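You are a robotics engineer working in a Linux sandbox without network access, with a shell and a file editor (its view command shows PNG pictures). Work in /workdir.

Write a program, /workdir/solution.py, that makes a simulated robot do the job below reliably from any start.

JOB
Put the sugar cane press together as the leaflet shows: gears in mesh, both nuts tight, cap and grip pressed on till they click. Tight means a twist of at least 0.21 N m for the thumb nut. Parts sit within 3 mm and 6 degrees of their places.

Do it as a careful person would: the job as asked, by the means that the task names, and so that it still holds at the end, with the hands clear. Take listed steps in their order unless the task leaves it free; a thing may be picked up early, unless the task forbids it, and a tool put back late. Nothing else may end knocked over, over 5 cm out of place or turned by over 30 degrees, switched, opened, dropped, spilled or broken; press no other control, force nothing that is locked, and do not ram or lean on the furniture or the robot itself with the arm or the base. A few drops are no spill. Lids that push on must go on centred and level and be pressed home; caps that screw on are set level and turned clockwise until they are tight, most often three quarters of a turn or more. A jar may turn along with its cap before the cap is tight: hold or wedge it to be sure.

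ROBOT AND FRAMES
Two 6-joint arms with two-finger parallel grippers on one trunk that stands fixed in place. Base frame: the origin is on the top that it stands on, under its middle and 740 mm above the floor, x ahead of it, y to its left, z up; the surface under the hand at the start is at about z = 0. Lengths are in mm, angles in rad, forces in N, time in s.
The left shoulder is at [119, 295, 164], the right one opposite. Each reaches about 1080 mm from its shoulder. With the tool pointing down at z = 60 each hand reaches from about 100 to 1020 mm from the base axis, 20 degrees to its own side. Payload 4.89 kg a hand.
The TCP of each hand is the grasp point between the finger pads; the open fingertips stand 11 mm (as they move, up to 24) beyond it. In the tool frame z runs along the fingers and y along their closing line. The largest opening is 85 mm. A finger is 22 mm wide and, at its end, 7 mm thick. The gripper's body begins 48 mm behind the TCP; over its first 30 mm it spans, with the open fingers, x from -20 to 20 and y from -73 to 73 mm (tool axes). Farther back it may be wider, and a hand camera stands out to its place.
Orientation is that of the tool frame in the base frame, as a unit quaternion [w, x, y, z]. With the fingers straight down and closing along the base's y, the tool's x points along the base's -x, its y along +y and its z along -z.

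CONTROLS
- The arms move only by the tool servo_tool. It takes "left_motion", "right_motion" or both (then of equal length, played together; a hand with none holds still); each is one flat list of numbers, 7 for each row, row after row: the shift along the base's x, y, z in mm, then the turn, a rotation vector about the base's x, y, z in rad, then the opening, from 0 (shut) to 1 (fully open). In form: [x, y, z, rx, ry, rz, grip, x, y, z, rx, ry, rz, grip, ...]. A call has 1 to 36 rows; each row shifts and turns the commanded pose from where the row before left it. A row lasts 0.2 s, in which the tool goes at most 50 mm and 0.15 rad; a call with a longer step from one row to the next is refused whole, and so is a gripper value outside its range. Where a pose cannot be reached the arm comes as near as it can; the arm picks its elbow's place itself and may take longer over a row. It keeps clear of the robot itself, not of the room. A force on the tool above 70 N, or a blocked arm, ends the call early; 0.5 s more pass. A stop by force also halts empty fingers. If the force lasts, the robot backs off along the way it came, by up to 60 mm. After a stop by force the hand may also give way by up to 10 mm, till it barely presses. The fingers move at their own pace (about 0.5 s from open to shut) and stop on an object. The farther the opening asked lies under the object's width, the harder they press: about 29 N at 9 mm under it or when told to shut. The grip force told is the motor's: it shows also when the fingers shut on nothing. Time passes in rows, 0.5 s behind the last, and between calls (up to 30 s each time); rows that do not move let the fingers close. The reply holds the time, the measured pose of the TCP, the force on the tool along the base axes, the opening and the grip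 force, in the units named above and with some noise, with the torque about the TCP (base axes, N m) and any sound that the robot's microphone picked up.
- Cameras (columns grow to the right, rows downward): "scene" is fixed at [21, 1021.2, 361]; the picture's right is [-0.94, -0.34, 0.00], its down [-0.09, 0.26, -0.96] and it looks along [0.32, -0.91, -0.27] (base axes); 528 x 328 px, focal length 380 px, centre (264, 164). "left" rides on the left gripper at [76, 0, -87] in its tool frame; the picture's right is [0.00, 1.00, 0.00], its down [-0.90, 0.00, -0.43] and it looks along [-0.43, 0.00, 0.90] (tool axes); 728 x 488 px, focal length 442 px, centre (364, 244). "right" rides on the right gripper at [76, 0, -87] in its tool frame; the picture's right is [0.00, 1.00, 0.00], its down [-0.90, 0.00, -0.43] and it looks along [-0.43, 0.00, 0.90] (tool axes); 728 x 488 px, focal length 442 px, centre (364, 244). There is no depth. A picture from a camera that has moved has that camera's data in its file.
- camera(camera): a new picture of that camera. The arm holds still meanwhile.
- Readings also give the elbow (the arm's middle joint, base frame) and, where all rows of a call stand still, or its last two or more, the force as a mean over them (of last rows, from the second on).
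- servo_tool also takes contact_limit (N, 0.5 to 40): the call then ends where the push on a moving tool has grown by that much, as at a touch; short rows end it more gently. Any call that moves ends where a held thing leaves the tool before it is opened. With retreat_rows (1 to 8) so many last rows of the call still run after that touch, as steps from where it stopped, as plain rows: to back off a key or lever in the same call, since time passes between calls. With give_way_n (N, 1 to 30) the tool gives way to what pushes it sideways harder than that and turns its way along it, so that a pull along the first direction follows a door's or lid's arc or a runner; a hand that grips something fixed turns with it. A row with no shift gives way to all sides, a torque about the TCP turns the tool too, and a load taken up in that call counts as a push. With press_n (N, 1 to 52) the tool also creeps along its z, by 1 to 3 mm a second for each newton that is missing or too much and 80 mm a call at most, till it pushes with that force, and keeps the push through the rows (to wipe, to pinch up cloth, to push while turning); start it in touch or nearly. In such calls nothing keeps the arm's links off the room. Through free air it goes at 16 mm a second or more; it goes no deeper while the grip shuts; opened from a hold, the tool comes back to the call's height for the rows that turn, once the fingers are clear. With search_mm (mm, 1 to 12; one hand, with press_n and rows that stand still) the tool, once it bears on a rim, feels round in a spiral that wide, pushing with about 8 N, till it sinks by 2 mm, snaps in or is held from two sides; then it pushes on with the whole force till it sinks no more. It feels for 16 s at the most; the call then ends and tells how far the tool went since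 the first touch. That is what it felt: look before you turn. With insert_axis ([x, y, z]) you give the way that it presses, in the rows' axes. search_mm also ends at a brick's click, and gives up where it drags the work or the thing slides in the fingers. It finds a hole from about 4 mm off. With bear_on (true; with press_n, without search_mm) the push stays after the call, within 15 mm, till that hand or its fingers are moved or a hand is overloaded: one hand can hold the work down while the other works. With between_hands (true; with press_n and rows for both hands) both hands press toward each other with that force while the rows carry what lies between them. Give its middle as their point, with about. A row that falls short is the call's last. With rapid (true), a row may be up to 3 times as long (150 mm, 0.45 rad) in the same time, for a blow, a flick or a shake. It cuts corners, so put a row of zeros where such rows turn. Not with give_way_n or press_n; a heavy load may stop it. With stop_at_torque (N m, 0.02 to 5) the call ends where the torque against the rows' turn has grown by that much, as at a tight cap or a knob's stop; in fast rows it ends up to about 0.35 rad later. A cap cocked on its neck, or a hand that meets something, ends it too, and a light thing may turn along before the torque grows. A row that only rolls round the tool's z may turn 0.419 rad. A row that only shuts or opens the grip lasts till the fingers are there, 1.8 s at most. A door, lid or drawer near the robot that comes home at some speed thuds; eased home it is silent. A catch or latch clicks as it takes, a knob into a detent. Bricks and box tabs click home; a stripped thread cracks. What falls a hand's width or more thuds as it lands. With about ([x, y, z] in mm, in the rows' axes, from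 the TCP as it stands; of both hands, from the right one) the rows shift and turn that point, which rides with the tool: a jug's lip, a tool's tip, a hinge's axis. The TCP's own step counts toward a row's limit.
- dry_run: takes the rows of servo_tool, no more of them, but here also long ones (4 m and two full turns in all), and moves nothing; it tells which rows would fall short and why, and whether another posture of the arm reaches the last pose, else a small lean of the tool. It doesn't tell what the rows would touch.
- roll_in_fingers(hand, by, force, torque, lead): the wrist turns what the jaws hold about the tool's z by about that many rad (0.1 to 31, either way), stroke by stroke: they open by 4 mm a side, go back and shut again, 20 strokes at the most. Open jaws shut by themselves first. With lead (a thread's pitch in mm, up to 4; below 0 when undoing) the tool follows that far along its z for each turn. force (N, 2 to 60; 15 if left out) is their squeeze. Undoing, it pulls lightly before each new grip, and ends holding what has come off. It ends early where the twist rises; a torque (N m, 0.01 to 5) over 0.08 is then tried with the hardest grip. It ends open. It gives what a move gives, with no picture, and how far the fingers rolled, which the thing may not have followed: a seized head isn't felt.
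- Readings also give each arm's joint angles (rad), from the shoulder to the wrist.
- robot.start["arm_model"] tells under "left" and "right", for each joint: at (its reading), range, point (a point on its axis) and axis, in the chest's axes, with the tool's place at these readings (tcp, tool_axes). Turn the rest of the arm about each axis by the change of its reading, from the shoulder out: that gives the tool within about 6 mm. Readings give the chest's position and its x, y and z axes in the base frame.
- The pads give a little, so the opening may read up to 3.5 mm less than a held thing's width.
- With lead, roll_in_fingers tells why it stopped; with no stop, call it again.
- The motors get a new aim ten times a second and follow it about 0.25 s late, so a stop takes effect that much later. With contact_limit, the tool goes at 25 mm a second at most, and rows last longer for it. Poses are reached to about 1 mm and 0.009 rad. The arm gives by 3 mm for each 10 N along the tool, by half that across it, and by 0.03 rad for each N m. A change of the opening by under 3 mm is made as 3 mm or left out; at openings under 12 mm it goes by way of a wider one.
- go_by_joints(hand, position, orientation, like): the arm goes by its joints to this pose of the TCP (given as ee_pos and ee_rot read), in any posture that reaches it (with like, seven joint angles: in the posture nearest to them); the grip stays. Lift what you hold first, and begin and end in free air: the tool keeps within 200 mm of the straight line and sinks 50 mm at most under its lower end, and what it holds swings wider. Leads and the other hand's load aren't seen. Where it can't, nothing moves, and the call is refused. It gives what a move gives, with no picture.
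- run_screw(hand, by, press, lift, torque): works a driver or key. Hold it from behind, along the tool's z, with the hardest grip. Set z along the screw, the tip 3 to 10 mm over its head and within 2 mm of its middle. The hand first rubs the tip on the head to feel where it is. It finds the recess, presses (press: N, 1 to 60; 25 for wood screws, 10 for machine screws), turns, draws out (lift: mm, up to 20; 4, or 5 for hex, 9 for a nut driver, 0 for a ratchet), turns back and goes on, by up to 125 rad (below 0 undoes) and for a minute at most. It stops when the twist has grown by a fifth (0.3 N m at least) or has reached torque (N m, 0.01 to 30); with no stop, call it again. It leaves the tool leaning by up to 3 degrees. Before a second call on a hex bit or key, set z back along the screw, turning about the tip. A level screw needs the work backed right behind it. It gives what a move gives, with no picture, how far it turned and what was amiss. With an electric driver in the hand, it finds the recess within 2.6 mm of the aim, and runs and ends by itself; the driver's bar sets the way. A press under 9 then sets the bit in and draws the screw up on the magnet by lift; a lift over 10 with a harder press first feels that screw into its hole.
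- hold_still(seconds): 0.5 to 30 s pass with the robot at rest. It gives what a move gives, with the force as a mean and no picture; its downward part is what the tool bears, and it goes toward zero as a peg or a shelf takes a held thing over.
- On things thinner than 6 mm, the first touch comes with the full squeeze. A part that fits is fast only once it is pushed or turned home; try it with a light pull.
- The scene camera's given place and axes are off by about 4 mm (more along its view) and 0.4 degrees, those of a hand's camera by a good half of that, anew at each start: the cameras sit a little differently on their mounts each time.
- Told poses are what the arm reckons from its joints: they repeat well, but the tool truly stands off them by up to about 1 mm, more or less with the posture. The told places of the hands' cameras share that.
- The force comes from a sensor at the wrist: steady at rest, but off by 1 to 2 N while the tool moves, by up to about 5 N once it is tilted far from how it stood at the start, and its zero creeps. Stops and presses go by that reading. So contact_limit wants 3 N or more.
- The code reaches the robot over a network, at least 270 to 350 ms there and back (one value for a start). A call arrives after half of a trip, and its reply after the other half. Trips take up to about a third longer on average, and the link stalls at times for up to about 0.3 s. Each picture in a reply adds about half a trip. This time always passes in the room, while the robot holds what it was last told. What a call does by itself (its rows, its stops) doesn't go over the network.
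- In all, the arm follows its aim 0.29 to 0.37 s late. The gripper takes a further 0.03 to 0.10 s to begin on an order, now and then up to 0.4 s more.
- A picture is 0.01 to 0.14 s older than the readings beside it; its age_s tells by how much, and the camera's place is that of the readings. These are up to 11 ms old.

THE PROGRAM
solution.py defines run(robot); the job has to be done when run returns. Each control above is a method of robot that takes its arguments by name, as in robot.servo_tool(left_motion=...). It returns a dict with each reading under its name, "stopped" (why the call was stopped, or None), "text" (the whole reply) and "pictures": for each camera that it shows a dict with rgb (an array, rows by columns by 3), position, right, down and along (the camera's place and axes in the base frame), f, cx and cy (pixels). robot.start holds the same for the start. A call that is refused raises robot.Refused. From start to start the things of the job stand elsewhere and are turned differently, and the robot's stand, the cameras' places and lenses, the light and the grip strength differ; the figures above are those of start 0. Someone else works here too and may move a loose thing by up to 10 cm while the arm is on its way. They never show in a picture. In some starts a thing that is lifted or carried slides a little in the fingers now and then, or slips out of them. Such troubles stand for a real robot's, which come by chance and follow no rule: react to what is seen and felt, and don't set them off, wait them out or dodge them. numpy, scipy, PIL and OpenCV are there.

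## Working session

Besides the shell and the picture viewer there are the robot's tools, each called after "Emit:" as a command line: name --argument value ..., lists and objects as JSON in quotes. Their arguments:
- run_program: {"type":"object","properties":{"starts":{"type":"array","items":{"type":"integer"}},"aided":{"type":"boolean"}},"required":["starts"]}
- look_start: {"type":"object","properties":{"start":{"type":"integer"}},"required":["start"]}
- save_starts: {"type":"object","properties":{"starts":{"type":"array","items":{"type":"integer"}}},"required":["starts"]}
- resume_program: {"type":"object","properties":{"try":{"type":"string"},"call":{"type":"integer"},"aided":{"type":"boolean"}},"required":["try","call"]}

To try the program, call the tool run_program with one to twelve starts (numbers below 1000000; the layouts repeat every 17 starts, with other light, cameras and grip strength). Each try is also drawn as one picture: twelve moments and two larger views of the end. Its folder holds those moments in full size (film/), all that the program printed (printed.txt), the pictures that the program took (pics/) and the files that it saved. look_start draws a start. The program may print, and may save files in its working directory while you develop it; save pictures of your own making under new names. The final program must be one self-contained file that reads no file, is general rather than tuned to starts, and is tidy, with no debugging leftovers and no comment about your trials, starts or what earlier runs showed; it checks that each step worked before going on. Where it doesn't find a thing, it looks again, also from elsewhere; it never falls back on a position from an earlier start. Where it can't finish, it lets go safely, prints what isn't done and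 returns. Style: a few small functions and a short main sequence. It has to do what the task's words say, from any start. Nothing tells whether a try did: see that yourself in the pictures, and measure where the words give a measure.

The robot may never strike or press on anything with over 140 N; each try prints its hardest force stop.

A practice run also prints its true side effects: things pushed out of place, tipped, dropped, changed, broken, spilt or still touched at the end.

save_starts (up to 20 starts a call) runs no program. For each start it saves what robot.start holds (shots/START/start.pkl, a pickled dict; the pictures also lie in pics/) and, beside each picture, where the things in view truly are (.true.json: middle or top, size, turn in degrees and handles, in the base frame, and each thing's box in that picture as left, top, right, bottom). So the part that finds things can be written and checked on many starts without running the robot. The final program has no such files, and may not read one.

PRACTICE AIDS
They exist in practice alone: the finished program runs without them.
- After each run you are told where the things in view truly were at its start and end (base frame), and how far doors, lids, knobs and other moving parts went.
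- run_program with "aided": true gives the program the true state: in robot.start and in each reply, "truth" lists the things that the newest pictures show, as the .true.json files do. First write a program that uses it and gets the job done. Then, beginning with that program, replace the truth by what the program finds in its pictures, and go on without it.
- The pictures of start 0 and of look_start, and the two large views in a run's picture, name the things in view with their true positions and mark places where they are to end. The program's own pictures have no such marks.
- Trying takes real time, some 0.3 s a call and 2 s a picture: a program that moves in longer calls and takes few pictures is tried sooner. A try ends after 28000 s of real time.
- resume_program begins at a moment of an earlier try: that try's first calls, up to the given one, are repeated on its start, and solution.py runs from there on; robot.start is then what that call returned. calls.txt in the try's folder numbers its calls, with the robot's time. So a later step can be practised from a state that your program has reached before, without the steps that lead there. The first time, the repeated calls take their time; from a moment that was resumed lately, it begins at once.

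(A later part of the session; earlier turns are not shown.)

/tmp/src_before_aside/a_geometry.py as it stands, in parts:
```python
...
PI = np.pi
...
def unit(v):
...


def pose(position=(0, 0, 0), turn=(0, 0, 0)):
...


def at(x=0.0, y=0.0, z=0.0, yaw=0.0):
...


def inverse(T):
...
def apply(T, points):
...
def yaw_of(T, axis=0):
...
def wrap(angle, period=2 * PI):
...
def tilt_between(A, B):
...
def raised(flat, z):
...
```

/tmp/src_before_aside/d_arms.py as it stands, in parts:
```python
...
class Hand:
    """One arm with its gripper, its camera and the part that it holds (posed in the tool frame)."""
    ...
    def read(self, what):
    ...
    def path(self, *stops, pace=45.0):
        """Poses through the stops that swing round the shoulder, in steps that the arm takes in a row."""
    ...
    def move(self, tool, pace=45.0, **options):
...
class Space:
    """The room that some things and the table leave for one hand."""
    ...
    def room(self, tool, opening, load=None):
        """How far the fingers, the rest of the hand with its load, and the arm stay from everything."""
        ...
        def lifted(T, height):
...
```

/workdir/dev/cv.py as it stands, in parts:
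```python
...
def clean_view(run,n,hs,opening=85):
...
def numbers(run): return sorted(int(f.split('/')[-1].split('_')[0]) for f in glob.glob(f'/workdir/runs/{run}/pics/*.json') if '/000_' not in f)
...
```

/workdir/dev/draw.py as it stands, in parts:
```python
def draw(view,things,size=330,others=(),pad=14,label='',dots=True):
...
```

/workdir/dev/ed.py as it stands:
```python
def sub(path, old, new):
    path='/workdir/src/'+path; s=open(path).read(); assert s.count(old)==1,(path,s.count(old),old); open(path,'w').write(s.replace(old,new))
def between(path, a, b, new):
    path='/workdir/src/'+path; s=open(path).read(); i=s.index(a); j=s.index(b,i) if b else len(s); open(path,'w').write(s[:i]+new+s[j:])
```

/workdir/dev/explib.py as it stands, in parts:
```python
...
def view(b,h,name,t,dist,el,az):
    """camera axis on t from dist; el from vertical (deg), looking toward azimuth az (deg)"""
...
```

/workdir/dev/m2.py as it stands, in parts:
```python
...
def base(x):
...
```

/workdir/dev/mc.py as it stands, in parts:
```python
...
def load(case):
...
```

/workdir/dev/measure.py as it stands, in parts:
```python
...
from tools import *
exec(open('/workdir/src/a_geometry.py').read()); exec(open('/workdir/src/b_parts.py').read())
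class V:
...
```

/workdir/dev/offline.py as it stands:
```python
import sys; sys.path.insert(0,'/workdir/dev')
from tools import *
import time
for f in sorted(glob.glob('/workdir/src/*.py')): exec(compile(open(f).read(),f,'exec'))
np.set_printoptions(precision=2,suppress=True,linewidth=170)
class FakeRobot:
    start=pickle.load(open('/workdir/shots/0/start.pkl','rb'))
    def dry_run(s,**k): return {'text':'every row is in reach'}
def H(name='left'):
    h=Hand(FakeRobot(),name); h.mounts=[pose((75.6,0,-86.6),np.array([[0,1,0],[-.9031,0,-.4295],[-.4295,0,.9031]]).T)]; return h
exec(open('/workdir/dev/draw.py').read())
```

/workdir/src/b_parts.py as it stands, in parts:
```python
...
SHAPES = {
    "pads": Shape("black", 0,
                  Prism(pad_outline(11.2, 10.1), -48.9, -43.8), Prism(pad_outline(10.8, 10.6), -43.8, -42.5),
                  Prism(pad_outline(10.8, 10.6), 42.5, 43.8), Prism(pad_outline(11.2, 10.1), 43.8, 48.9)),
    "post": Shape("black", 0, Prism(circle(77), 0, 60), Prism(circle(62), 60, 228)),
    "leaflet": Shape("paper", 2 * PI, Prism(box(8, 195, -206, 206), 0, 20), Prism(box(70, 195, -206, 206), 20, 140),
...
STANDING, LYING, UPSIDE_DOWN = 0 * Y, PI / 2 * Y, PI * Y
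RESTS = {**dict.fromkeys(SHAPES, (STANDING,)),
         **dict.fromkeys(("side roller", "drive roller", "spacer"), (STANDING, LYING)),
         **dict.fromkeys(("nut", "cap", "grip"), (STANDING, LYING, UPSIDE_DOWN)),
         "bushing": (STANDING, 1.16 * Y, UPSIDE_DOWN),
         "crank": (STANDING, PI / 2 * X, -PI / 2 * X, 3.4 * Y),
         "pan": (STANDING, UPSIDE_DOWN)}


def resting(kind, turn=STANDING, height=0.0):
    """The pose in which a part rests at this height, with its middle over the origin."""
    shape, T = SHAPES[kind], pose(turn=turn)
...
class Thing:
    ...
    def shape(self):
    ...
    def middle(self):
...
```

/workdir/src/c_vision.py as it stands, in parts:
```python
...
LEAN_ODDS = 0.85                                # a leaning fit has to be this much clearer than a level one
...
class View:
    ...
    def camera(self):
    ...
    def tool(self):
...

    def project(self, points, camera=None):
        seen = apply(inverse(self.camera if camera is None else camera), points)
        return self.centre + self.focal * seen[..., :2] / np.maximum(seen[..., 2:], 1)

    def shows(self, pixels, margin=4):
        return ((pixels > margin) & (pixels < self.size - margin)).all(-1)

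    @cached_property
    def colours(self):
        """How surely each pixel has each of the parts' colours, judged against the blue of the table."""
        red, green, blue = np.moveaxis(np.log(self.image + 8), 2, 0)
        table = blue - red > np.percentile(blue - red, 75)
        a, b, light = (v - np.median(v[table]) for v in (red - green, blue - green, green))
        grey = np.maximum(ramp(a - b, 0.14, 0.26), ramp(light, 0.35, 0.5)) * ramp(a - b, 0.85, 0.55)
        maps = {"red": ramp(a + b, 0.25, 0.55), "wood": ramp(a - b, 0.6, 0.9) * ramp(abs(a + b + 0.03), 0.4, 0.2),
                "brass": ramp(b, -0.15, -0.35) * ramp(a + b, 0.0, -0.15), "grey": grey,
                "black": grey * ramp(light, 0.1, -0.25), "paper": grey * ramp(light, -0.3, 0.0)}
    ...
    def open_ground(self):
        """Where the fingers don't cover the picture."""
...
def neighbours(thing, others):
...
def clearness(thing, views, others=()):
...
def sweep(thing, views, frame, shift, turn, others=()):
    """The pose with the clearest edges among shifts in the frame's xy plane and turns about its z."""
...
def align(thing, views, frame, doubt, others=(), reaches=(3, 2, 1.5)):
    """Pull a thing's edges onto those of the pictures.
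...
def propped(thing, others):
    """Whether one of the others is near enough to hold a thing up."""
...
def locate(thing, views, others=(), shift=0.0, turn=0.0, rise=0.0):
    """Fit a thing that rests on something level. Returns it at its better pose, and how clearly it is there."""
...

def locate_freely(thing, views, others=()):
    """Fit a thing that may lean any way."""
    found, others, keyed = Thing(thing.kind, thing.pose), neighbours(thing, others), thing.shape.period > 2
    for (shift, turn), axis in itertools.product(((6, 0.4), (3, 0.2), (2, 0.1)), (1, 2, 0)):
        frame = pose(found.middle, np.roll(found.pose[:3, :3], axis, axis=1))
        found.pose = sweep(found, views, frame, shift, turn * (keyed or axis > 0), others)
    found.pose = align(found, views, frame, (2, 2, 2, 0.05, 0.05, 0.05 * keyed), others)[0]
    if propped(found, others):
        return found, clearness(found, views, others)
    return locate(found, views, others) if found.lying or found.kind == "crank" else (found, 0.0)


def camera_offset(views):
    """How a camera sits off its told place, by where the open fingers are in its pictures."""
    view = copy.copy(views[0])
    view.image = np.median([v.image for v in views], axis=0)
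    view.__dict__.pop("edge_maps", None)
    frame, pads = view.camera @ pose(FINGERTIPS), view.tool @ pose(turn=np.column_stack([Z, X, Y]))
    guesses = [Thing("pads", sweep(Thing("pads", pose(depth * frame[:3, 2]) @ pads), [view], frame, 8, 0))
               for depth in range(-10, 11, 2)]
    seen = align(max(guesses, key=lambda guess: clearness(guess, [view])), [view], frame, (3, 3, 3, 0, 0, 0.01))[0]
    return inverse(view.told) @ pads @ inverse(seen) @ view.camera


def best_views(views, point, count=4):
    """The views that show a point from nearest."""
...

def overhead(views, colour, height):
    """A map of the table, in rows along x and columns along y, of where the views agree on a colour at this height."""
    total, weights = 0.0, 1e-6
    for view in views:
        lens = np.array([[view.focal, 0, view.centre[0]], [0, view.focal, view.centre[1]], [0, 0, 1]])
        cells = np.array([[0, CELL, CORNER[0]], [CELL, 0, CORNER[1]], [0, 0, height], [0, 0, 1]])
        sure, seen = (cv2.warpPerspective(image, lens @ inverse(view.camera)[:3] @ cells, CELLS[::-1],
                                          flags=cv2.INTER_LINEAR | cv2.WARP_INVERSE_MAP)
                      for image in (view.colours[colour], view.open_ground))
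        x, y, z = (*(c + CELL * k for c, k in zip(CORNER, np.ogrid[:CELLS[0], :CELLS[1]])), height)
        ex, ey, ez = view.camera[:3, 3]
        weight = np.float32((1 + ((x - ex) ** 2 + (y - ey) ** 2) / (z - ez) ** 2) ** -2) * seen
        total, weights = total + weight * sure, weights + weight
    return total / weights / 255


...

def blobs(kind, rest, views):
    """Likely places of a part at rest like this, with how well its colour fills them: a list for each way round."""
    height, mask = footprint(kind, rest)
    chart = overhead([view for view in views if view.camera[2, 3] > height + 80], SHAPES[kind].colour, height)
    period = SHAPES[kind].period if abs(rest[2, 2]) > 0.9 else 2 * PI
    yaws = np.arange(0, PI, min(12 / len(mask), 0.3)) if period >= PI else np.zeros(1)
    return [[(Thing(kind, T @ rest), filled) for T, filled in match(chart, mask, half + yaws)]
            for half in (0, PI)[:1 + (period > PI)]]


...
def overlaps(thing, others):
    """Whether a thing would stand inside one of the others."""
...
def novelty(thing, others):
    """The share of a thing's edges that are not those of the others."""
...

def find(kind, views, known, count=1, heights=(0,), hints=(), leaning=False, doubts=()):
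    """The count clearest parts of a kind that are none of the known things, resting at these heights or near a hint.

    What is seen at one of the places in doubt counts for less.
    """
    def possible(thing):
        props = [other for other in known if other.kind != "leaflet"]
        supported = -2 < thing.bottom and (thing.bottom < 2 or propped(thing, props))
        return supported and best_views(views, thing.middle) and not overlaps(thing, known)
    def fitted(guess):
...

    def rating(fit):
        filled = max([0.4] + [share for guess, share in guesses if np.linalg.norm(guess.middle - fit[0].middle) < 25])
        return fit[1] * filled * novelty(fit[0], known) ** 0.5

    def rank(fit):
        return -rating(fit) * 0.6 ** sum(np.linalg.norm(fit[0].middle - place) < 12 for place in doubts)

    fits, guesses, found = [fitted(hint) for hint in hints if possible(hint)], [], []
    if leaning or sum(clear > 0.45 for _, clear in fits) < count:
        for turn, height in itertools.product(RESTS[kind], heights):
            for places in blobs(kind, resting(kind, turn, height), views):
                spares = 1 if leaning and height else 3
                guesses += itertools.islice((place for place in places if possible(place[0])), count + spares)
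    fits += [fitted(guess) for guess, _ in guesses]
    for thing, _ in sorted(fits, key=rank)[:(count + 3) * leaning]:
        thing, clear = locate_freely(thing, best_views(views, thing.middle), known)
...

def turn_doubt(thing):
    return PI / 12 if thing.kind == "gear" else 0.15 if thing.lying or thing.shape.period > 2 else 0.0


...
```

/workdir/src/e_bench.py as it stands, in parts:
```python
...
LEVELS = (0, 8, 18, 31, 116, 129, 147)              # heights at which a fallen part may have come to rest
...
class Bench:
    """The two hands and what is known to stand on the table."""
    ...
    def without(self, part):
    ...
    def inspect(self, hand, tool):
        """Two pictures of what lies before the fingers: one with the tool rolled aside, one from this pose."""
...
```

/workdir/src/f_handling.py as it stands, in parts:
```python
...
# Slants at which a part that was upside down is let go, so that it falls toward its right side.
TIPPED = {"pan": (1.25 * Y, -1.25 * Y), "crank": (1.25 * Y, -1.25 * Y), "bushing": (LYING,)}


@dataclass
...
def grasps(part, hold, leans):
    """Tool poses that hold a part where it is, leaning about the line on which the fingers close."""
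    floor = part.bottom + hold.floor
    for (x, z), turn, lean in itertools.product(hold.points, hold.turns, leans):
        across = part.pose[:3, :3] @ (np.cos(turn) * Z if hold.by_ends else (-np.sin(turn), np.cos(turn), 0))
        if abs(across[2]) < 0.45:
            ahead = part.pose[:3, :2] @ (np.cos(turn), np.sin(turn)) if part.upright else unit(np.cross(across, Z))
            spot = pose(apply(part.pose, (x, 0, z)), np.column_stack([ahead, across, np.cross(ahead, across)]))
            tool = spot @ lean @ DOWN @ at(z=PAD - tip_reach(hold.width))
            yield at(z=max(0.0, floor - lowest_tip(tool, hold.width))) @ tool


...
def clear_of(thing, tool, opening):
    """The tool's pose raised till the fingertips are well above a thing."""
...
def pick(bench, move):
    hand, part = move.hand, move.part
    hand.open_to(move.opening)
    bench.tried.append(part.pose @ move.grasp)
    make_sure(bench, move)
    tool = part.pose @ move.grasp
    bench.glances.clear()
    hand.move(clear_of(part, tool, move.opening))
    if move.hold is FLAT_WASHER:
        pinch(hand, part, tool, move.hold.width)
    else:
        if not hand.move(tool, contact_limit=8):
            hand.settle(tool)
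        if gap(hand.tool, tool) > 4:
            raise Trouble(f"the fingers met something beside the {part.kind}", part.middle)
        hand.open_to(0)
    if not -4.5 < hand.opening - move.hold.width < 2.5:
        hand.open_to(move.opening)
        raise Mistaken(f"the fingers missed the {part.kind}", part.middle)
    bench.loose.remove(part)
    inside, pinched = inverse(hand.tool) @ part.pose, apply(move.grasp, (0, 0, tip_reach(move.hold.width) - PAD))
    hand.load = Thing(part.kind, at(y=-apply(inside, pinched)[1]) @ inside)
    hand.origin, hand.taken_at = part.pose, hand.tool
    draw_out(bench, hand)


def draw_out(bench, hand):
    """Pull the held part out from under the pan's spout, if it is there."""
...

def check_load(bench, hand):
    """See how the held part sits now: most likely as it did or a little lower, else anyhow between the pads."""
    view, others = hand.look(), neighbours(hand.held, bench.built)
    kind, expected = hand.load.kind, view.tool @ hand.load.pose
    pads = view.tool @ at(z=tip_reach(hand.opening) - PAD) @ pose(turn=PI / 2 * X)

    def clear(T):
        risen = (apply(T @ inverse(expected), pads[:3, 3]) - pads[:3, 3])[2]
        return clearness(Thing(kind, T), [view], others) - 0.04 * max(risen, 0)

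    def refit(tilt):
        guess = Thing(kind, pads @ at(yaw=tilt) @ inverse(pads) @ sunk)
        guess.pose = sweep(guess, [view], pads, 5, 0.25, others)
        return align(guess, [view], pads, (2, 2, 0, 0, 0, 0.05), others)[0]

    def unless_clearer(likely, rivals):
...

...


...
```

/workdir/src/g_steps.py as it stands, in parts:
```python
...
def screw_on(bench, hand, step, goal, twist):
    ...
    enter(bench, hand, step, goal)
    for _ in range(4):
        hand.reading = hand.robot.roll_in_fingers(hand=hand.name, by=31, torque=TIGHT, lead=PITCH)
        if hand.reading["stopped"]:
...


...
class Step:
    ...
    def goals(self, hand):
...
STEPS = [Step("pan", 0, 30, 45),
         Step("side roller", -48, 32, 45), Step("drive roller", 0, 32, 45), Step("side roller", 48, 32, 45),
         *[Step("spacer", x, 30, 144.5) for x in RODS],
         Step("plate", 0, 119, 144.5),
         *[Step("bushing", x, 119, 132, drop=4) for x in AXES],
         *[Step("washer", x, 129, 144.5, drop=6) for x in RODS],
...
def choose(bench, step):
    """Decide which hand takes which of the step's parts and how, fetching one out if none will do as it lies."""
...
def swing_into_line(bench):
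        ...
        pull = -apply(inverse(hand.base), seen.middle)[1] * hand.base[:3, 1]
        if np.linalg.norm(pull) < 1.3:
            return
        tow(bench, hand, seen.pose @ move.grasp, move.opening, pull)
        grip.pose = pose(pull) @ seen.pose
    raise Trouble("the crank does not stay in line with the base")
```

```bash
cd /workdir && cat > dev/slip.py <<'EOF'
exec(open('/workdir/dev/cv.py').read())
def slip_bench(run,k,extra=(),gone=()):
    st=pickle.load(open(f'/workdir/dev/b_{run}.pkl','rb')); b=Bench(FakeRobot())
    for g in('fixed','built','loose'): setattr(b,g,[Thing(*t) for t in st[g]])
    for h,(c,m,bs,g) in zip(b.hands,st['hands']):
        h.correction,h.mounts,h.base=c,[m],bs
        h.reading=dict(h.reading); h.reading[h.name+'_ee_pos']=[500,430*h.side,410]
    b.use=lambda h:None
    for step in [*STEPS[:k],*extra]:
        b.built.append(Thing(step.kind,min(step.goals(b.hands[0]),key=lambda g:abs(wrap(yaw_of(g)+PI/2)))))
        if step.kind!='gear': b.loose.remove(next(t for t in b.loose if t.kind==step.kind))
    b.loose=[t for t in b.loose if not any(np.hypot(*(t.middle[:2]-p))<15 for p in gone)]
    return b,{h.name:h for h in b.hands}
def case56():
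    run='037_start56'; b,hs=slip_bench(run,14,[STEPS[14]],[(109,-91),(612,154)])
    b.built[-1].pose=b.hands[0].base@at(-48,0,133,PI/12)
    return b,[clean_view(run,n,hs) for n in numbers(run) if 1094<=n<=1142]+[clean_view(run,n,hs,0) for n in(1078,1081,1084,1088)]
def case61():
    run='037_start61'; b,hs=slip_bench(run,6,gone=[(474,-146)])
    return b,[clean_view(run,n,hs) for n in numbers(run) if 376<=n<=426]+[clean_view(run,n,hs,50) for n in(362,366,369,372)]
def show(things,V,b,name):
    ims=[cv2.resize(draw(v,[t],330,b.things),(330,260)) for t in things for v in best_views(V,t.middle,4)]
    ims+=[ims[0]*0]*(-len(ims)%4)
    Image.fromarray(np.vstack([np.hstack(ims[i:i+4]) for i in range(0,len(ims),4)])).save(f'/workdir/pics/{name}.png')
def d(t): return f'{t.kind}{t.middle.round(1)} z{t.pose[:3,2].round(2)} tilt {np.degrees(tilt_between(t.pose,np.eye(4))):.0f} bottom {t.bottom:.1f}'
EOF
cat > dev/s56.py <<'EOF'
exec(open('/workdir/dev/slip.py').read())
b,V=case56()
for rests in((STANDING,1.0*Y),(STANDING,1.0*Y,LYING)):
    RESTS['gear']=rests; t0=time.time()
    found=find('gear',V,[t for t in b.things if t.kind!='gear' or t in b.built],2,LEVELS,[t for t in b.loose if t.kind=='gear'],True)
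    print([d(t)+' %.2f'%clearness(t,best_views(V,t.middle),neighbours(t,b.things)) for t in found],time.time()-t0,flush=True)
    if len(found)>1: break
pickle.dump([t.pose for t in found],open('/workdir/dev/f56.pkl','wb')); show(found,V,b,'m56')
EOF
cat > dev/s61.py <<'EOF'
exec(open('/workdir/dev/slip.py').read())
b,V=case61(); step=STEPS[6]; goal=step.goals(b.hands[0])[0]; t0=time.time()
found=find('plate',V,b.things,1,LEVELS,[Thing(step.kind,at(z=z)@goal) for z in(0,step.entry-step.z)],True)
print([d(t)+' %.2f'%clearness(t,best_views(V,t.middle),neighbours(t,b.things)) for t in found],time.time()-t0)
pickle.dump([t.pose for t in found],open('/workdir/dev/f61.pkl','wb')); show(found,V,b,'m61')
EOF
python3 dev/s56.py & python3 dev/s61.py; wait; python3 -c "
from PIL import Image
a,b=Image.open('pics/m56.png'),Image.open('pics/m61.png'); W=Image.new('RGB',(1320,a.height+b.height)); W.paste(a,(0,0)); W.paste(b,(0,a.height)); W.save('pics/m.png')"
```

```text
['gear[236.1 364.5   7. ] z[0. 0. 1.] tilt 0 bottom 0.0 0.51'] 27.530423641204834
['plate[373.5 147.9 140.4] z[-0.51  0.02  0.86] tilt 31 bottom 123.2 0.42'] 51.221174478530884
['gear[236.1 364.5   7. ] z[0. 0. 1.] tilt 0 bottom 0.0 0.51'] 43.30182766914368
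```

View /workdir/pics/m.png

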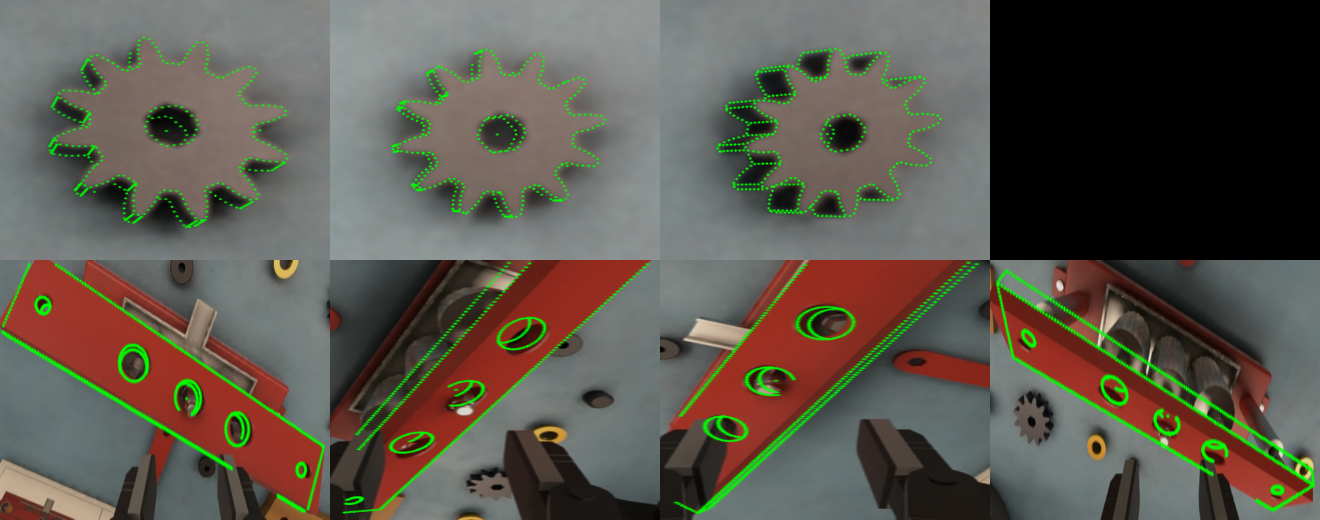

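```bash
cd /workdir && python3 - <<'EOF'
import sys; sys.path.insert(0,'dev')
from ed import *
sub('c_vision.py','''    found, others, keyed = Thing(thing.kind, thing.pose), neighbours(thing, others), thing.shape.period > 2
''','''    found, others = Thing(thing.kind, thing.pose), neighbours(thing, others)
    keyed = thing.shape.period > 2 or thing.kind == "gear"
''')
sub('c_vision.py','''def overhead(views, colour, height):
    """A map of the table, in rows along x and columns along y, of where the views agree on a colour at this height."""
''','''def overhead(views, colour, height, known=()):
    """A map of the table, in rows along x and columns along y, of where the views agree on a colour at this height.

    A view has no say where it shows one of the known things.
    """
''')
sub('c_vision.py','''(view.colours[colour], view.open_ground))''','''(view.colours[colour], view.ground_beside(known)))''')
sub('c_vision.py','''    @cached_property
    def edge_maps(self):''','''    def ground_beside(self, things):
        """Where neither the fingers nor these things cover the picture."""
        mask = self.open_ground.copy()
        for thing, prism in ((thing, prism) for thing in things for prism in thing.shape.prisms if not prism.hollow):
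            corners = apply(thing.pose, np.vstack([raised(prism.corners, z) for z in (prism.z0, prism.z1)]))
            if apply(inverse(self.camera), corners)[:, 2].min() > 20:
                cv2.fillConvexPoly(mask, cv2.convexHull(np.int32(self.project(corners))), 0)
        return mask

    @cached_property
    def edge_maps(self):''')
sub('c_vision.py','def blobs(kind, rest, views):','def blobs(kind, rest, views, known=()):')
sub('c_vision.py','''    chart = overhead([view for view in views if view.camera[2, 3] > height + 80], SHAPES[kind].colour, height)
''','''    high = [view for view in views if view.camera[2, 3] > height + 80]
    chart = overhead(high, SHAPES[kind].colour, height, known)
''')
EOF
cat > dev/s56b.py <<'EOF'
exec(open('/workdir/dev/slip.py').read())
b,V=case56(); known=[t for t in b.things if t.kind!='gear' or t in b.built]; parts=[t for t in known if t not in b.fixed]
ims=[]; G=[]
for kn in((),parts):
    ch=overhead(V,'grey',25,kn); ims.append(cv2.resize(np.uint8(255*ch[60:330,200:480]),None,fx=2,fy=2))
    for turn in(STANDING,1.0*Y,LYING):
        for places in blobs('gear',resting('gear',turn),V,kn):
            for i,(g,s) in enumerate(places):
                if np.hypot(g.middle[0]-330,g.middle[1]+135)<30: print(len(kn),turn,i,d(g),'%.2f'%s,overlaps(g,known)); G.append(g)
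out=[]
for g in G[-5:]:
    vs=best_views(V,g.middle); t,c=locate_freely(g,vs,known); t2,c2=locate_freely(t,vs,known); print(d(t),c,d(t2),c2,overlaps(t2,known),flush=True); out.append((c2,t2))
Image.fromarray(np.hstack(ims)).save('/workdir/pics/ch.png'); show([max(out,key=lambda o:o[0])[1]],V,b,'m56')
EOF
python3 dev/s56b.py;  python3 -c "
from PIL import Image
a,b=Image.open('pics/ch.png'),Image.open('pics/m56.png'); W=Image.new('RGB',(1320,a.height+b.height)); W.paste(a,(0,0)); W.paste(b,(0,a.height)); W.save('pics/m.png')"
```

```text
0 [0. 1. 0.] 86 gear[ 334.  -148.    26.7] z[0.71 0.45 0.54] tilt 57 bottom 0.0 0.30 True
0 [0. 1. 0.] 100 gear[ 324.  -152.    26.7] z[-0.81 -0.23  0.54] tilt 57 bottom 0.0 0.28 False
0 [0. 1. 0.] 113 gear[ 338.  -148.    26.7] z[ 0.84 -0.06  0.54] tilt 57 bottom 0.0 0.25 True
0 [0.   1.57 0.  ] 82 gear[ 330.  -110.    27.3] z[0.96 0.28 0.  ] tilt 90 bottom 0.0 0.31 False
0 [0.   1.57 0.  ] 126 gear[ 334.  -144.    27.3] z[1. 0. 0.] tilt 90 bottom 0.0 0.22 False
0 [0.   1.57 0.  ] 82 gear[ 330.  -110.    27.3] z[-0.96 -0.28  0.  ] tilt 90 bottom 0.0 0.31 False
0 [0.   1.57 0.  ] 126 gear[ 334.  -144.    27.3] z[-1. -0.  0.] tilt 90 bottom 0.0 0.22 False
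21 [0. 0. 0.] 11 gear[ 332. -146.    7.] z[0. 0. 1.] tilt 0 bottom 0.0 0.36 True
21 [0. 1. 0.] 40 gear[ 342.  -138.    26.7] z[0.84 0.   0.54] tilt 57 bottom 0.0 0.38 True
21 [0. 1. 0.] 48 gear[ 330.  -150.    26.7] z[-0.84 -0.    0.54] tilt 57 bottom 0.0 0.38 False
21 [0. 1. 0.] 54 gear[ 342.  -142.    26.7] z[ 0.84 -0.06  0.54] tilt 57 bottom 0.0 0.37 True
21 [0.   1.57 0.  ] 20 gear[ 338.  -138.    27.3] z[1. 0. 0.] tilt 90 bottom 0.0 0.43 False
21 [0.   1.57 0.  ] 20 gear[ 338.  -138.    27.3] z[-1. -0.  0.] tilt 90 bottom 0.0 0.43 False
gear[ 345.1 -135.8   30.1] z[ 0.99 -0.01  0.14] tilt 82 bottom 2.7 0.43667158619720287 gear[ 345.4 -135.9   28.4] z[ 0.99 -0.01  0.14] tilt 82 bottom 0.5 0.42746629901960786 True
gear[ 331.4 -140.5   26.2] z[-0.96  0.    0.29] tilt 73 bottom -1.9 0.3781841514276549 gear[ 331.4 -140.5   25.2] z[-0.86 -0.02  0.52] tilt 59 bottom -1.8 0.5505478662053056 False
gear[ 347.  -135.2   29.3] z[ 0.98 -0.09  0.17] tilt 80 bottom 1.5 0.40862012094557454 gear[ 346.6 -136.9   32. ] z[ 0.98 -0.08  0.19] tilt 79 bottom 4.0 0.4183174740484429 True
gear[ 345.5 -138.8   24.3] z[ 0.99 -0.02  0.12] tilt 83 bottom -3.6 0.4218911964046247 gear[ 345.6 -138.8   24.3] z[ 0.99 -0.02  0.12] tilt 83 bottom -3.6 0.4203481766538391 True
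gear[ 344.  -136.2   29.6] z[-1.    0.01 -0.07] tilt 94 bottom 2.0 0.40372899159663866 gear[ 344.4 -135.6   29.8] z[-1.    0.02 -0.08] tilt 95 bottom 2.1 0.3781884435190005 True
```

View /workdir/pics/m.png

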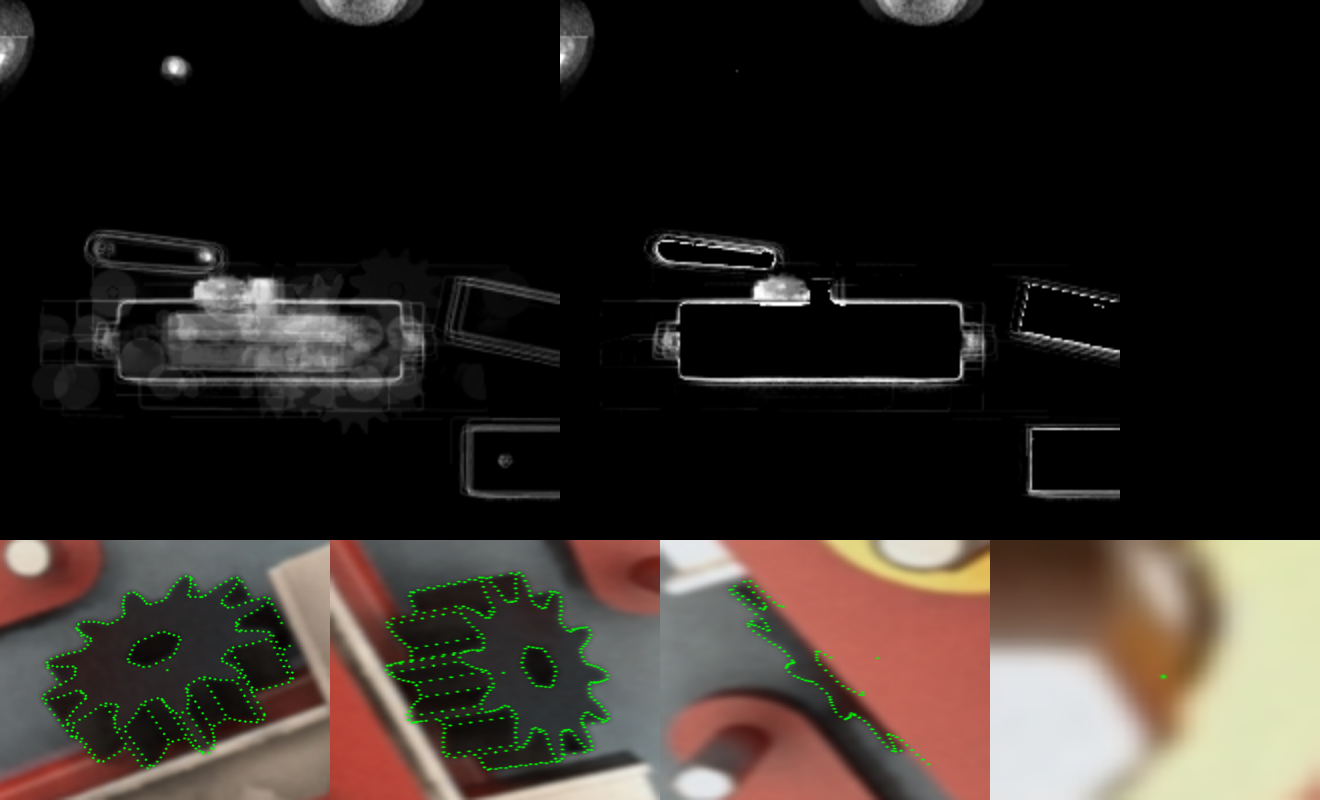

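```bash
cd /workdir && python3 - <<'EOF'
import sys; sys.path.insert(0,'dev')
from ed import *
sub('b_parts.py','''         "pan": (STANDING, UPSIDE_DOWN)}
''','''         "pan": (STANDING, UPSIDE_DOWN)}
# How the flat ones may also stand against something, once they have fallen.
SLANTS = {"gear": (0.5 * Y, 1.0 * Y, LYING), "washer": (1.1 * Y,), "nut": (0.9 * Y, 2.2 * Y),
          "plate": (0.9 * X, PI / 2 * X), "pan": (0.7 * X, -0.7 * X)}
''')
between('c_vision.py','def locate_freely','def camera_offset','''def locate_freely(thing, views, others=()):
    """Fit a thing that may lean any way, for as long as that makes it clearer."""
    others, keyed = neighbours(thing, others), thing.shape.period > 2 or thing.kind == "gear"
    best, clearest = thing, -1.0
    for _ in range(3):
        found = Thing(thing.kind, best.pose)
        for (shift, turn), axis in itertools.product(((6, 0.4), (3, 0.2), (2, 0.1)), (1, 2, 0)):
            frame = pose(found.middle, np.roll(found.pose[:3, :3], axis, axis=1))
            found.pose = sweep(found, views, frame, shift, turn * (keyed or axis > 0), others)
        found.pose = align(found, views, frame, (2, 2, 2, 0.05, 0.05, 0.05 * keyed), others)[0]
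        clear = clearness(found, views, others)
        if clear < clearest + 0.03:
            break
        best, clearest = found, clear
        if not 0.2 < clear < 0.5:
            break
    if propped(best, others):
        return best, clearest
    return locate(best, views, others) if best.lying or best.kind == "crank" else (best, 0.0)


''')
between('c_vision.py','    fits, guesses, found = [fitted(hint)','def turn_doubt','''    def fits_for(turn, height, spares, apart_from=()):
        places = [place for ranked in blobs(kind, resting(kind, turn, height), views, apart_from)
                  for place in itertools.islice((place for place in ranked if possible(place[0])), count + spares)]
        guesses.extend(places)
        return [fitted(guess) for guess, _ in places]

    def leaning_fits(starts):
        free = (locate_freely(thing, best_views(views, thing.middle), known) for thing, _ in starts)
        return [(thing, LEAN_ODDS * clear) for thing, clear in free]

    def best_of(fits):
        found = []
        for fit in sorted(fits, key=rank):
            apart = all(np.hypot(*(fit[0].middle - other.middle)[:2]) > 15 for other, _ in found)
            if len(found) < count and apart and rating(fit) > 0.14 and possible(fit[0]):
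                found += [fit] * (not overlaps(fit[0], [other for other, _ in found]))
        return found

    fits, guesses = [fitted(hint) for hint in hints if possible(hint)], []
    if leaning or sum(clear > 0.45 for _, clear in fits) < count:
        for turn, height in itertools.product(RESTS[kind], heights):
            fits += fits_for(turn, height, 1 if leaning and height else 3)
    if leaning:
        fits += leaning_fits(sorted(fits, key=rank)[:count + 3])
    if leaning and sum(rank(fit) < -0.2 for fit in best_of(fits)) < count:
        others = [thing for thing in known if thing.shape.colour != "paper" and thing.kind != "brink"]
        others += [fit[0] for fit in best_of(fits) if rank(fit) < -0.2]
        for turn in RESTS[kind] + SLANTS.get(kind, ()):
            more = fits_for(turn, 0, 1, others)
            fits += more + leaning_fits(sorted(more, key=rank)[:2])
    return [thing for thing, _ in best_of(fits)]


''')
sub('f_handling.py','''    floor = part.bottom + hold.floor
    for (x, z), turn, lean in itertools.product(hold.points, hold.turns, leans):
        across = part.pose[:3, :3] @ (np.cos(turn) * Z if hold.by_ends else (-np.sin(turn), np.cos(turn), 0))
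        if abs(across[2]) < 0.45:
''','''    steepest = 0.8 if part.kind in ("plate", "pan", "crank") else 0.45
    for (x, z), turn, lean in itertools.product(hold.points, hold.turns, leans):
        across = part.pose[:3, :3] @ (np.cos(turn) * Z if hold.by_ends else (-np.sin(turn), np.cos(turn), 0))
        floor = hold.floor + part.bottom * (abs(across[2]) < 0.3 or steepest < 0.5)
        if abs(across[2]) < steepest:
''')
sub('f_handling.py','''    draw_out(bench, hand)

''','''    draw_out(bench, hand)
    level_out(hand)

''')
sub('f_handling.py','''def check_load(''','''def level_out(hand):
    """Turn a part level where it hangs askew on the press, so that it doesn't bind on a shaft when it is lifted."""
    part = hand.held
    if part.bottom > 25 and part.pose[2, 2] > 0.55 and not part.upright and part.kind in THREADED:
        turn = unit(np.cross(part.pose[:3, 2], Z)) * tilt_between(part.pose, at())
        hand.move(pose(part.middle + 11 * Z, turn) @ pose(-part.middle) @ hand.tool, pace=3, contact_limit=20)


def check_load(''')
sub('f_handling.py','''"bushing": (LYING,)}
''','''"bushing": (LYING,)}
THREADED = ("pan", "plate", "gear", "crank")    # may catch on a shaft by a hole as they fall
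''')
sub('g_steps.py','''    for _ in range(4):
        views = bench.inspect(hand, clear_of(grip''','''    for allowance in (1.5, 1.5, 2.0, 2.5):
        views = bench.inspect(hand, clear_of(grip''')
sub('g_steps.py','np.linalg.norm(pull) < 1.3','np.linalg.norm(pull) < allowance')
sub('g_steps.py','move.opening, pull)\n        grip.pose','move.opening, pull + 0.7 * unit(pull))\n        grip.pose')
EOF
awk 'length>120' src/*.py
cat > dev/s56.py <<'EOF'
exec(open('/workdir/dev/slip.py').read())
b,V=case56(); t0=time.time()
found=find('gear',V,[t for t in b.things if t.kind!='gear' or t in b.built],2,LEVELS,[t for t in b.loose if t.kind=='gear'],True)
print([d(t)+' %.2f'%clearness(t,best_views(V,t.middle),neighbours(t,b.things)) for t in found],time.time()-t0,flush=True)
pickle.dump([t.pose for t in found],open('/workdir/dev/f56.pkl','wb')); show(found[-1:],V,b,'m56')
EOF
python3 dev/s56.py & python3 dev/s61.py; wait; python3 -c "
from PIL import Image
a,b=Image.open('pics/m56.png'),Image.open('pics/m61.png'); W=Image.new('RGB',(1320,a.height+b.height)); W.paste(a,(0,0)); W.paste(b,(0,a.height)); W.save('pics/m.png')"
```

```text
['gear[236.1 364.5   7. ] z[0. 0. 1.] tilt 0 bottom 0.0 0.51'] 36.815489053726196
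['plate[371.  149.4 144.7] z[-0.68  0.02  0.73] tilt 43 bottom 123.8 0.66'] 75.8562741279602
```

View /workdir/pics/m.png

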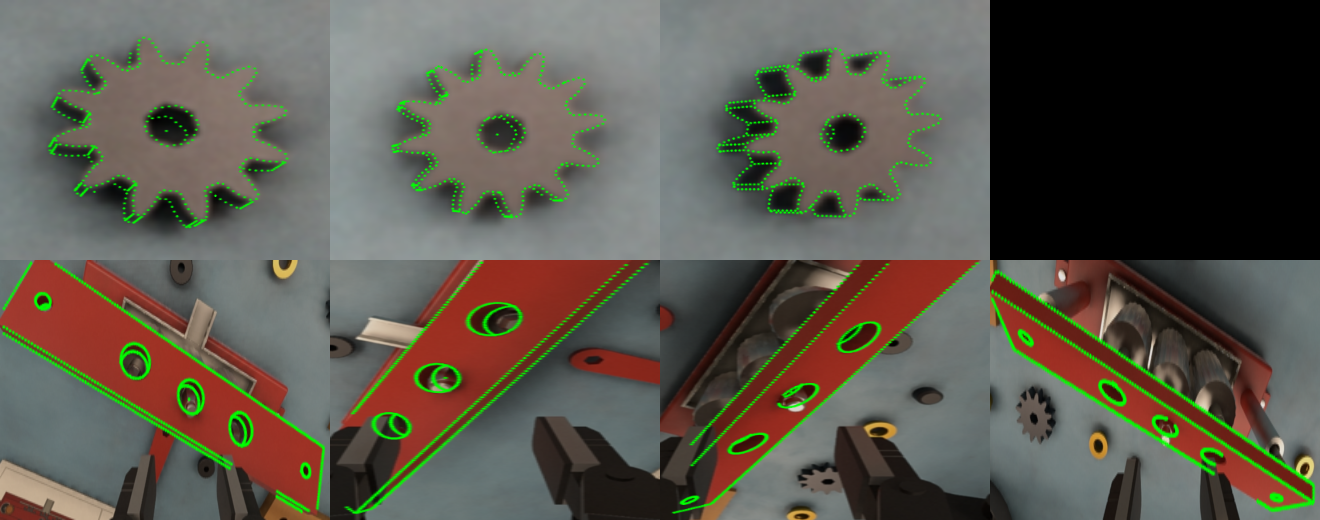

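```bash
cd /workdir && cat > dev/s56c.py <<'EOF'
exec(open('/workdir/dev/slip.py').read())
b,V=case56(); known=[t for t in b.things if t.kind!='gear' or t in b.built]
print([(t.kind,t.pose[:3,3].round()) for t in b.fixed])
others=[t for t in known if t.shape.colour!='paper' and t.kind!='brink']+[t for t in b.loose if t.kind=='gear']
for turn in(STANDING,.5*Y,1.0*Y,LYING):
    for places in blobs('gear',resting('gear',turn),V,others):
        print(turn,[(*g.middle[:2].astype(int).tolist(),round(float(s),2)) for g,s in itertools.islice((p for p in places if best_views(V,p[0].middle) and not overlaps(p[0],known)),9)])
Image.fromarray(np.uint8(255*overhead(V,'grey',25,others))).resize((1170,705)).save('/workdir/pics/m.png')
EOF
python3 dev/s56c.py
```

```text
[('post', array([0., 0., 0.])), ('post', array([ 60., 420.,   0.])), ('post', array([  60., -420.,    0.])), ('brink', array([   0., -748.,    0.])), ('brink', array([  0., 548.,   0.])), ('brink', array([-60.,   0.,   0.])), ('leaflet', array([ 600., -130.,    0.]))]
[0. 0. 0.] []
[0.  0.5 0. ] [(-34, -600, 0.44), (-32, 274, 0.35), (-34, -136, 0.3), (-32, 136, 0.29), (596, -62, 0.28), (616, 76, 0.27), (596, -152, 0.23), (604, -4, 0.21), (-36, -216, 0.21)]
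[0.  0.5 0. ] [(-34, -598, 0.43), (600, -318, 0.38), (600, -278, 0.33), (-32, 274, 0.33), (-32, -136, 0.29), (-32, 136, 0.29), (600, -206, 0.28), (-32, 224, 0.27), (596, -68, 0.26)]
[0. 1. 0.] [(-34, -386, 0.57), (-14, -582, 0.51), (-26, -584, 0.49), (-44, 394, 0.43), (-16, -98, 0.41), (-26, 94, 0.4), (-14, 98, 0.39), (-24, 276, 0.38), (-26, -140, 0.36)]
[0. 1. 0.] [(-34, 386, 0.53), (-26, -586, 0.51), (-26, -100, 0.41), (-26, 276, 0.4), (-26, 100, 0.4), (330, -150, 0.38), (-26, -142, 0.37), (-24, 142, 0.35), (-24, 230, 0.35)]
[0.   1.57 0.  ] [(-22, 384, 0.51), (-14, -584, 0.5), (-28, -578, 0.48), (-16, -102, 0.47), (-26, -388, 0.44), (-14, -616, 0.44), (338, -138, 0.43), (-16, 102, 0.43), (-14, 274, 0.4)]
[0.   1.57 0.  ] [(-22, 384, 0.51), (-14, -584, 0.5), (-27, -578, 0.48), (-16, -102, 0.47), (-26, -388, 0.44), (-14, -616, 0.44), (338, -138, 0.43), (-16, 102, 0.43), (-14, 274, 0.4)]
```

View /workdir/pics/m.png

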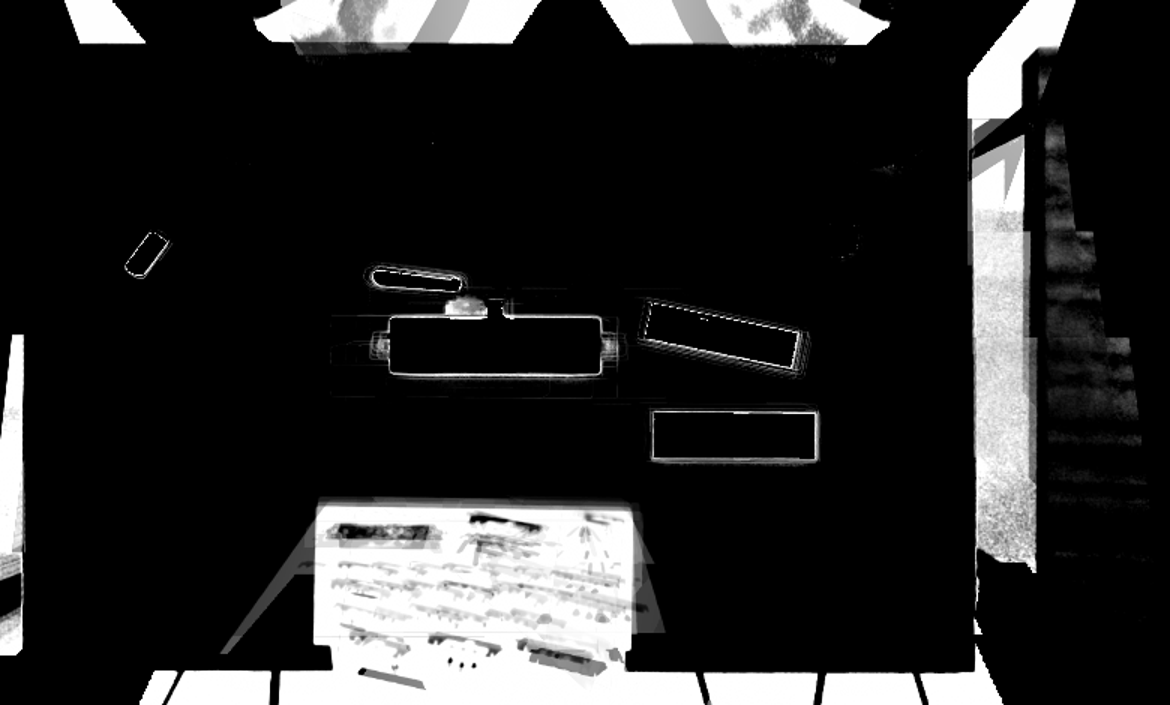

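```bash
cd /workdir && python3 - <<'EOF'
import sys; sys.path.insert(0,'dev')
from ed import *
between('c_vision.py','def find(kind','def turn_doubt','''class Search:
    """A search for the count clearest parts of a kind that are none of the known things.

    What is seen at one of the places in doubt counts for less.
    """

    def __init__(self, kind, views, known, count, doubts):
        self.kind, self.views, self.known, self.count, self.doubts = kind, views, known, count, doubts
        self.guesses, self.fits = [], []

    def possible(self, thing):
        props = [other for other in self.known if other.kind != "leaflet"]
        supported = -2 < thing.bottom and (thing.bottom < 2 or propped(thing, props))
        return supported and best_views(self.views, thing.middle) and not overlaps(thing, self.known)

    def rating(self, fit):
        near = [share for guess, share in self.guesses if np.linalg.norm(guess.middle - fit[0].middle) < 25]
        return fit[1] * max([0.4] + near) * novelty(fit[0], self.known) ** 0.5

    def rank(self, fit):
        return -self.rating(fit) * 0.6 ** sum(np.linalg.norm(fit[0].middle - place) < 12 for place in self.doubts)

    def fit(self, guesses, rise):
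        fits = [locate(guess, best_views(self.views, guess.middle), self.known, 5, turn_doubt(guess), rise)
                for guess in guesses]
        self.fits += fits
        return fits

    def fit_blobs(self, rankings, spares, rise):
        places = [place for ranking in rankings for place in
                  itertools.islice((place for place in ranking if self.possible(place[0])), self.count + spares)]
        self.guesses += places
        return self.fit([guess for guess, _ in places], rise)

    def let_lean(self, fits, number):
        for thing, _ in sorted(fits, key=self.rank)[:number]:
            thing, clear = locate_freely(thing, best_views(self.views, thing.middle), self.known)
            self.fits.append((thing, LEAN_ODDS * clear))

    def look_beside_things(self, sure):
        """Fit the patches of the part's colour that nothing known explains, where it may lean or be half hidden."""
        borders = [thing for thing in self.known if thing.kind in ("brink", "leaflet")]
        others = [thing for thing in self.known if thing not in borders] + sure
        outskirts = cKDTree(np.vstack([thing.skin for thing in borders])[:, :2])
        for turn in RESTS[self.kind] + SLANTS.get(self.kind, ()):
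            rankings = [[place for place in ranking if outskirts.query(place[0].middle[:2])[0] > 60]
                        for ranking in blobs(self.kind, resting(self.kind, turn), self.views, others)]
            self.let_lean(self.fit_blobs(rankings, 1 - len(sure), 1.5), 3)

    def best(self):
        found = []
        for fit in sorted(self.fits, key=self.rank):
            thing, others = fit[0], [other for other, _ in found]
            apart = len(found) < self.count and all(np.hypot(*(thing.middle - t.middle)[:2]) > 15 for t in others)
            if apart and self.rating(fit) > 0.14 and self.possible(thing) and not overlaps(thing, others):
                found.append(fit)
        return found


def find(kind, views, known, count=1, heights=(0,), hints=(), fallen=False, doubts=()):
    """Parts of a kind that rest at these heights or near a hint; one that has fallen may also lean."""
    search = Search(kind, views, known, count, doubts)
    hinted = search.fit(filter(search.possible, hints), 1.5 * fallen)
    if fallen or sum(clear > 0.45 for _, clear in hinted) < count:
        for turn, height in itertools.product(RESTS[kind], heights):
            search.fit_blobs(blobs(kind, resting(kind, turn, height), views), 1 if fallen and height else 3, 1.5 * fallen)
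    if fallen:
        search.let_lean(search.fits, count + 3)
        sure = [fit[0] for fit in search.best() if search.rank(fit) < -0.2]
        if len(sure) < count:
            search.look_beside_things(sure)
    return [thing for thing, _ in search.best()]


''')
sub('c_vision.py','''            search.fit_blobs(blobs(kind, resting(kind, turn, height), views), 1 if fallen and height else 3, 1.5 * fallen)
''','''            rankings = blobs(kind, resting(kind, turn, height), views)
            search.fit_blobs(rankings, 1 if fallen and height else 3, 1.5 * fallen)
''')
EOF
awk 'length>120' src/*.py
cat > dev/p61.py <<'EOF'
exec(open('/workdir/dev/slip.py').read())
b,V=case61(); p=Thing('plate',pickle.load(open('/workdir/dev/f61.pkl','rb'))[0]); b.loose.append(p); t0=time.time()
def pick(b,m):
    T=m.part.pose@m.grasp; print('pick',m.hand.name,T[:3,3],T[:3,2],'grasp',m.grasp[:3,3],m.grasp[:3,2],'goal',m.goal[:3,3],m.goal[:3,2],Space(m.hand,b.without(m.part)).room(T,m.opening),time.time()-t0); raise SystemExit
choose(b,STEPS[6])
EOF
python3 dev/s56.py & python3 dev/p61.py; wait
```

```text
pick left [358.49 149.89 158.22] [ 0.68 -0.03 -0.73] grasp [ 0.04 -0.   23.43] [-0. -0. -1.] goal [230. -25.   0.] [0. 0. 1.] [ 8.42 25.     inf] 1.6987237930297852
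['gear[236.1 364.5   7. ] z[0. 0. 1.] tilt 0 bottom 0.0 0.51', 'gear[ 331.3 -140.5   25.2] z[-0.86 -0.02  0.52] tilt 59 bottom -1.8 0.55'] 52.60708665847778
```

```bash
cd /workdir && python3 - <<'EOF'
import sys; sys.path.insert(0,'dev')
from ed import *
sub('c_vision.py','supported = -2 < thing.bottom','supported = -3 < thing.bottom')
EOF
cat > dev/mkstate.py <<'EOF'
exec(open('/workdir/dev/slip.py').read())
def call_of(run,pic):
    cams=[int(l.split()[0]) for l in open(f'/workdir/runs/{run}/calls.txt') if 'camera' in l]; ns=numbers(run); assert len(cams)==len(ns),(len(cams),len(ns)); return cams[ns.index(pic)]
def dump(b,k,n,name):
    pickle.dump(dict(k=k,n=n,hands=[(h.correction,h.mount,h.base,1.0) for h in b.hands],**{g:[(t.kind,t.pose) for t in getattr(b,g)] for g in('fixed','built','loose')}),open(f'/workdir/dev/{name}.pkl','wb')); print(name,n)
b,hs=slip_bench('037_start61',6,gone=[(474,-146)]); b.loose.append(Thing('plate',pickle.load(open('/workdir/dev/f61.pkl','rb'))[0])); dump(b,6,call_of('037_start61',426),'st61')
b,hs=slip_bench('037_start56',16,gone=[(109,-91),(612,154),(236,365)]); b.loose.append(Thing('gear',pickle.load(open('/workdir/dev/f56.pkl','rb'))[1]))
for t,x in zip(b.built[-2:],(-48,48)): t.pose=b.hands[0].base@at(x,0,133,PI/12)
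dump(b,16,call_of('037_start56',1244),'st56')
t0=time.time()
def pick(b,m):
    T=m.part.pose@m.grasp; print('pick',m.hand.name,T[:3,3],T[:3,2],'grasp',m.grasp[:3,3],m.grasp[:3,2],'goal',m.goal[:3,3],m.goal[:3,2],Space(m.hand,b.without(m.part)).room(T,m.opening),time.time()-t0); raise SystemExit
def tow(b,h,tool,opening,pull): print('tow',h.name,tool[:3,3],tool[:3,2],tool[:3,1],opening,pull,time.time()-t0)
Hand.open_to=lambda *a:None; b.travel=lambda *a:None
try: choose(b,STEPS[16])
except Trouble as e: print(e,time.time()-t0)
EOF
python3 dev/mkstate.py; python3 dev/build.py main1.py 8 dev/st61.pkl
```

```text
st61 383
st56 1181
tow right [ 321.43 -134.78   76.77] [ 0.74 -0.2  -0.64] [-0.26 -0.97  0.  ] 0 [ -0. -60.   0.] 12.344725370407104
there was no room to take the gear 12.34575080871582
resume at call 383
1952 lines
```

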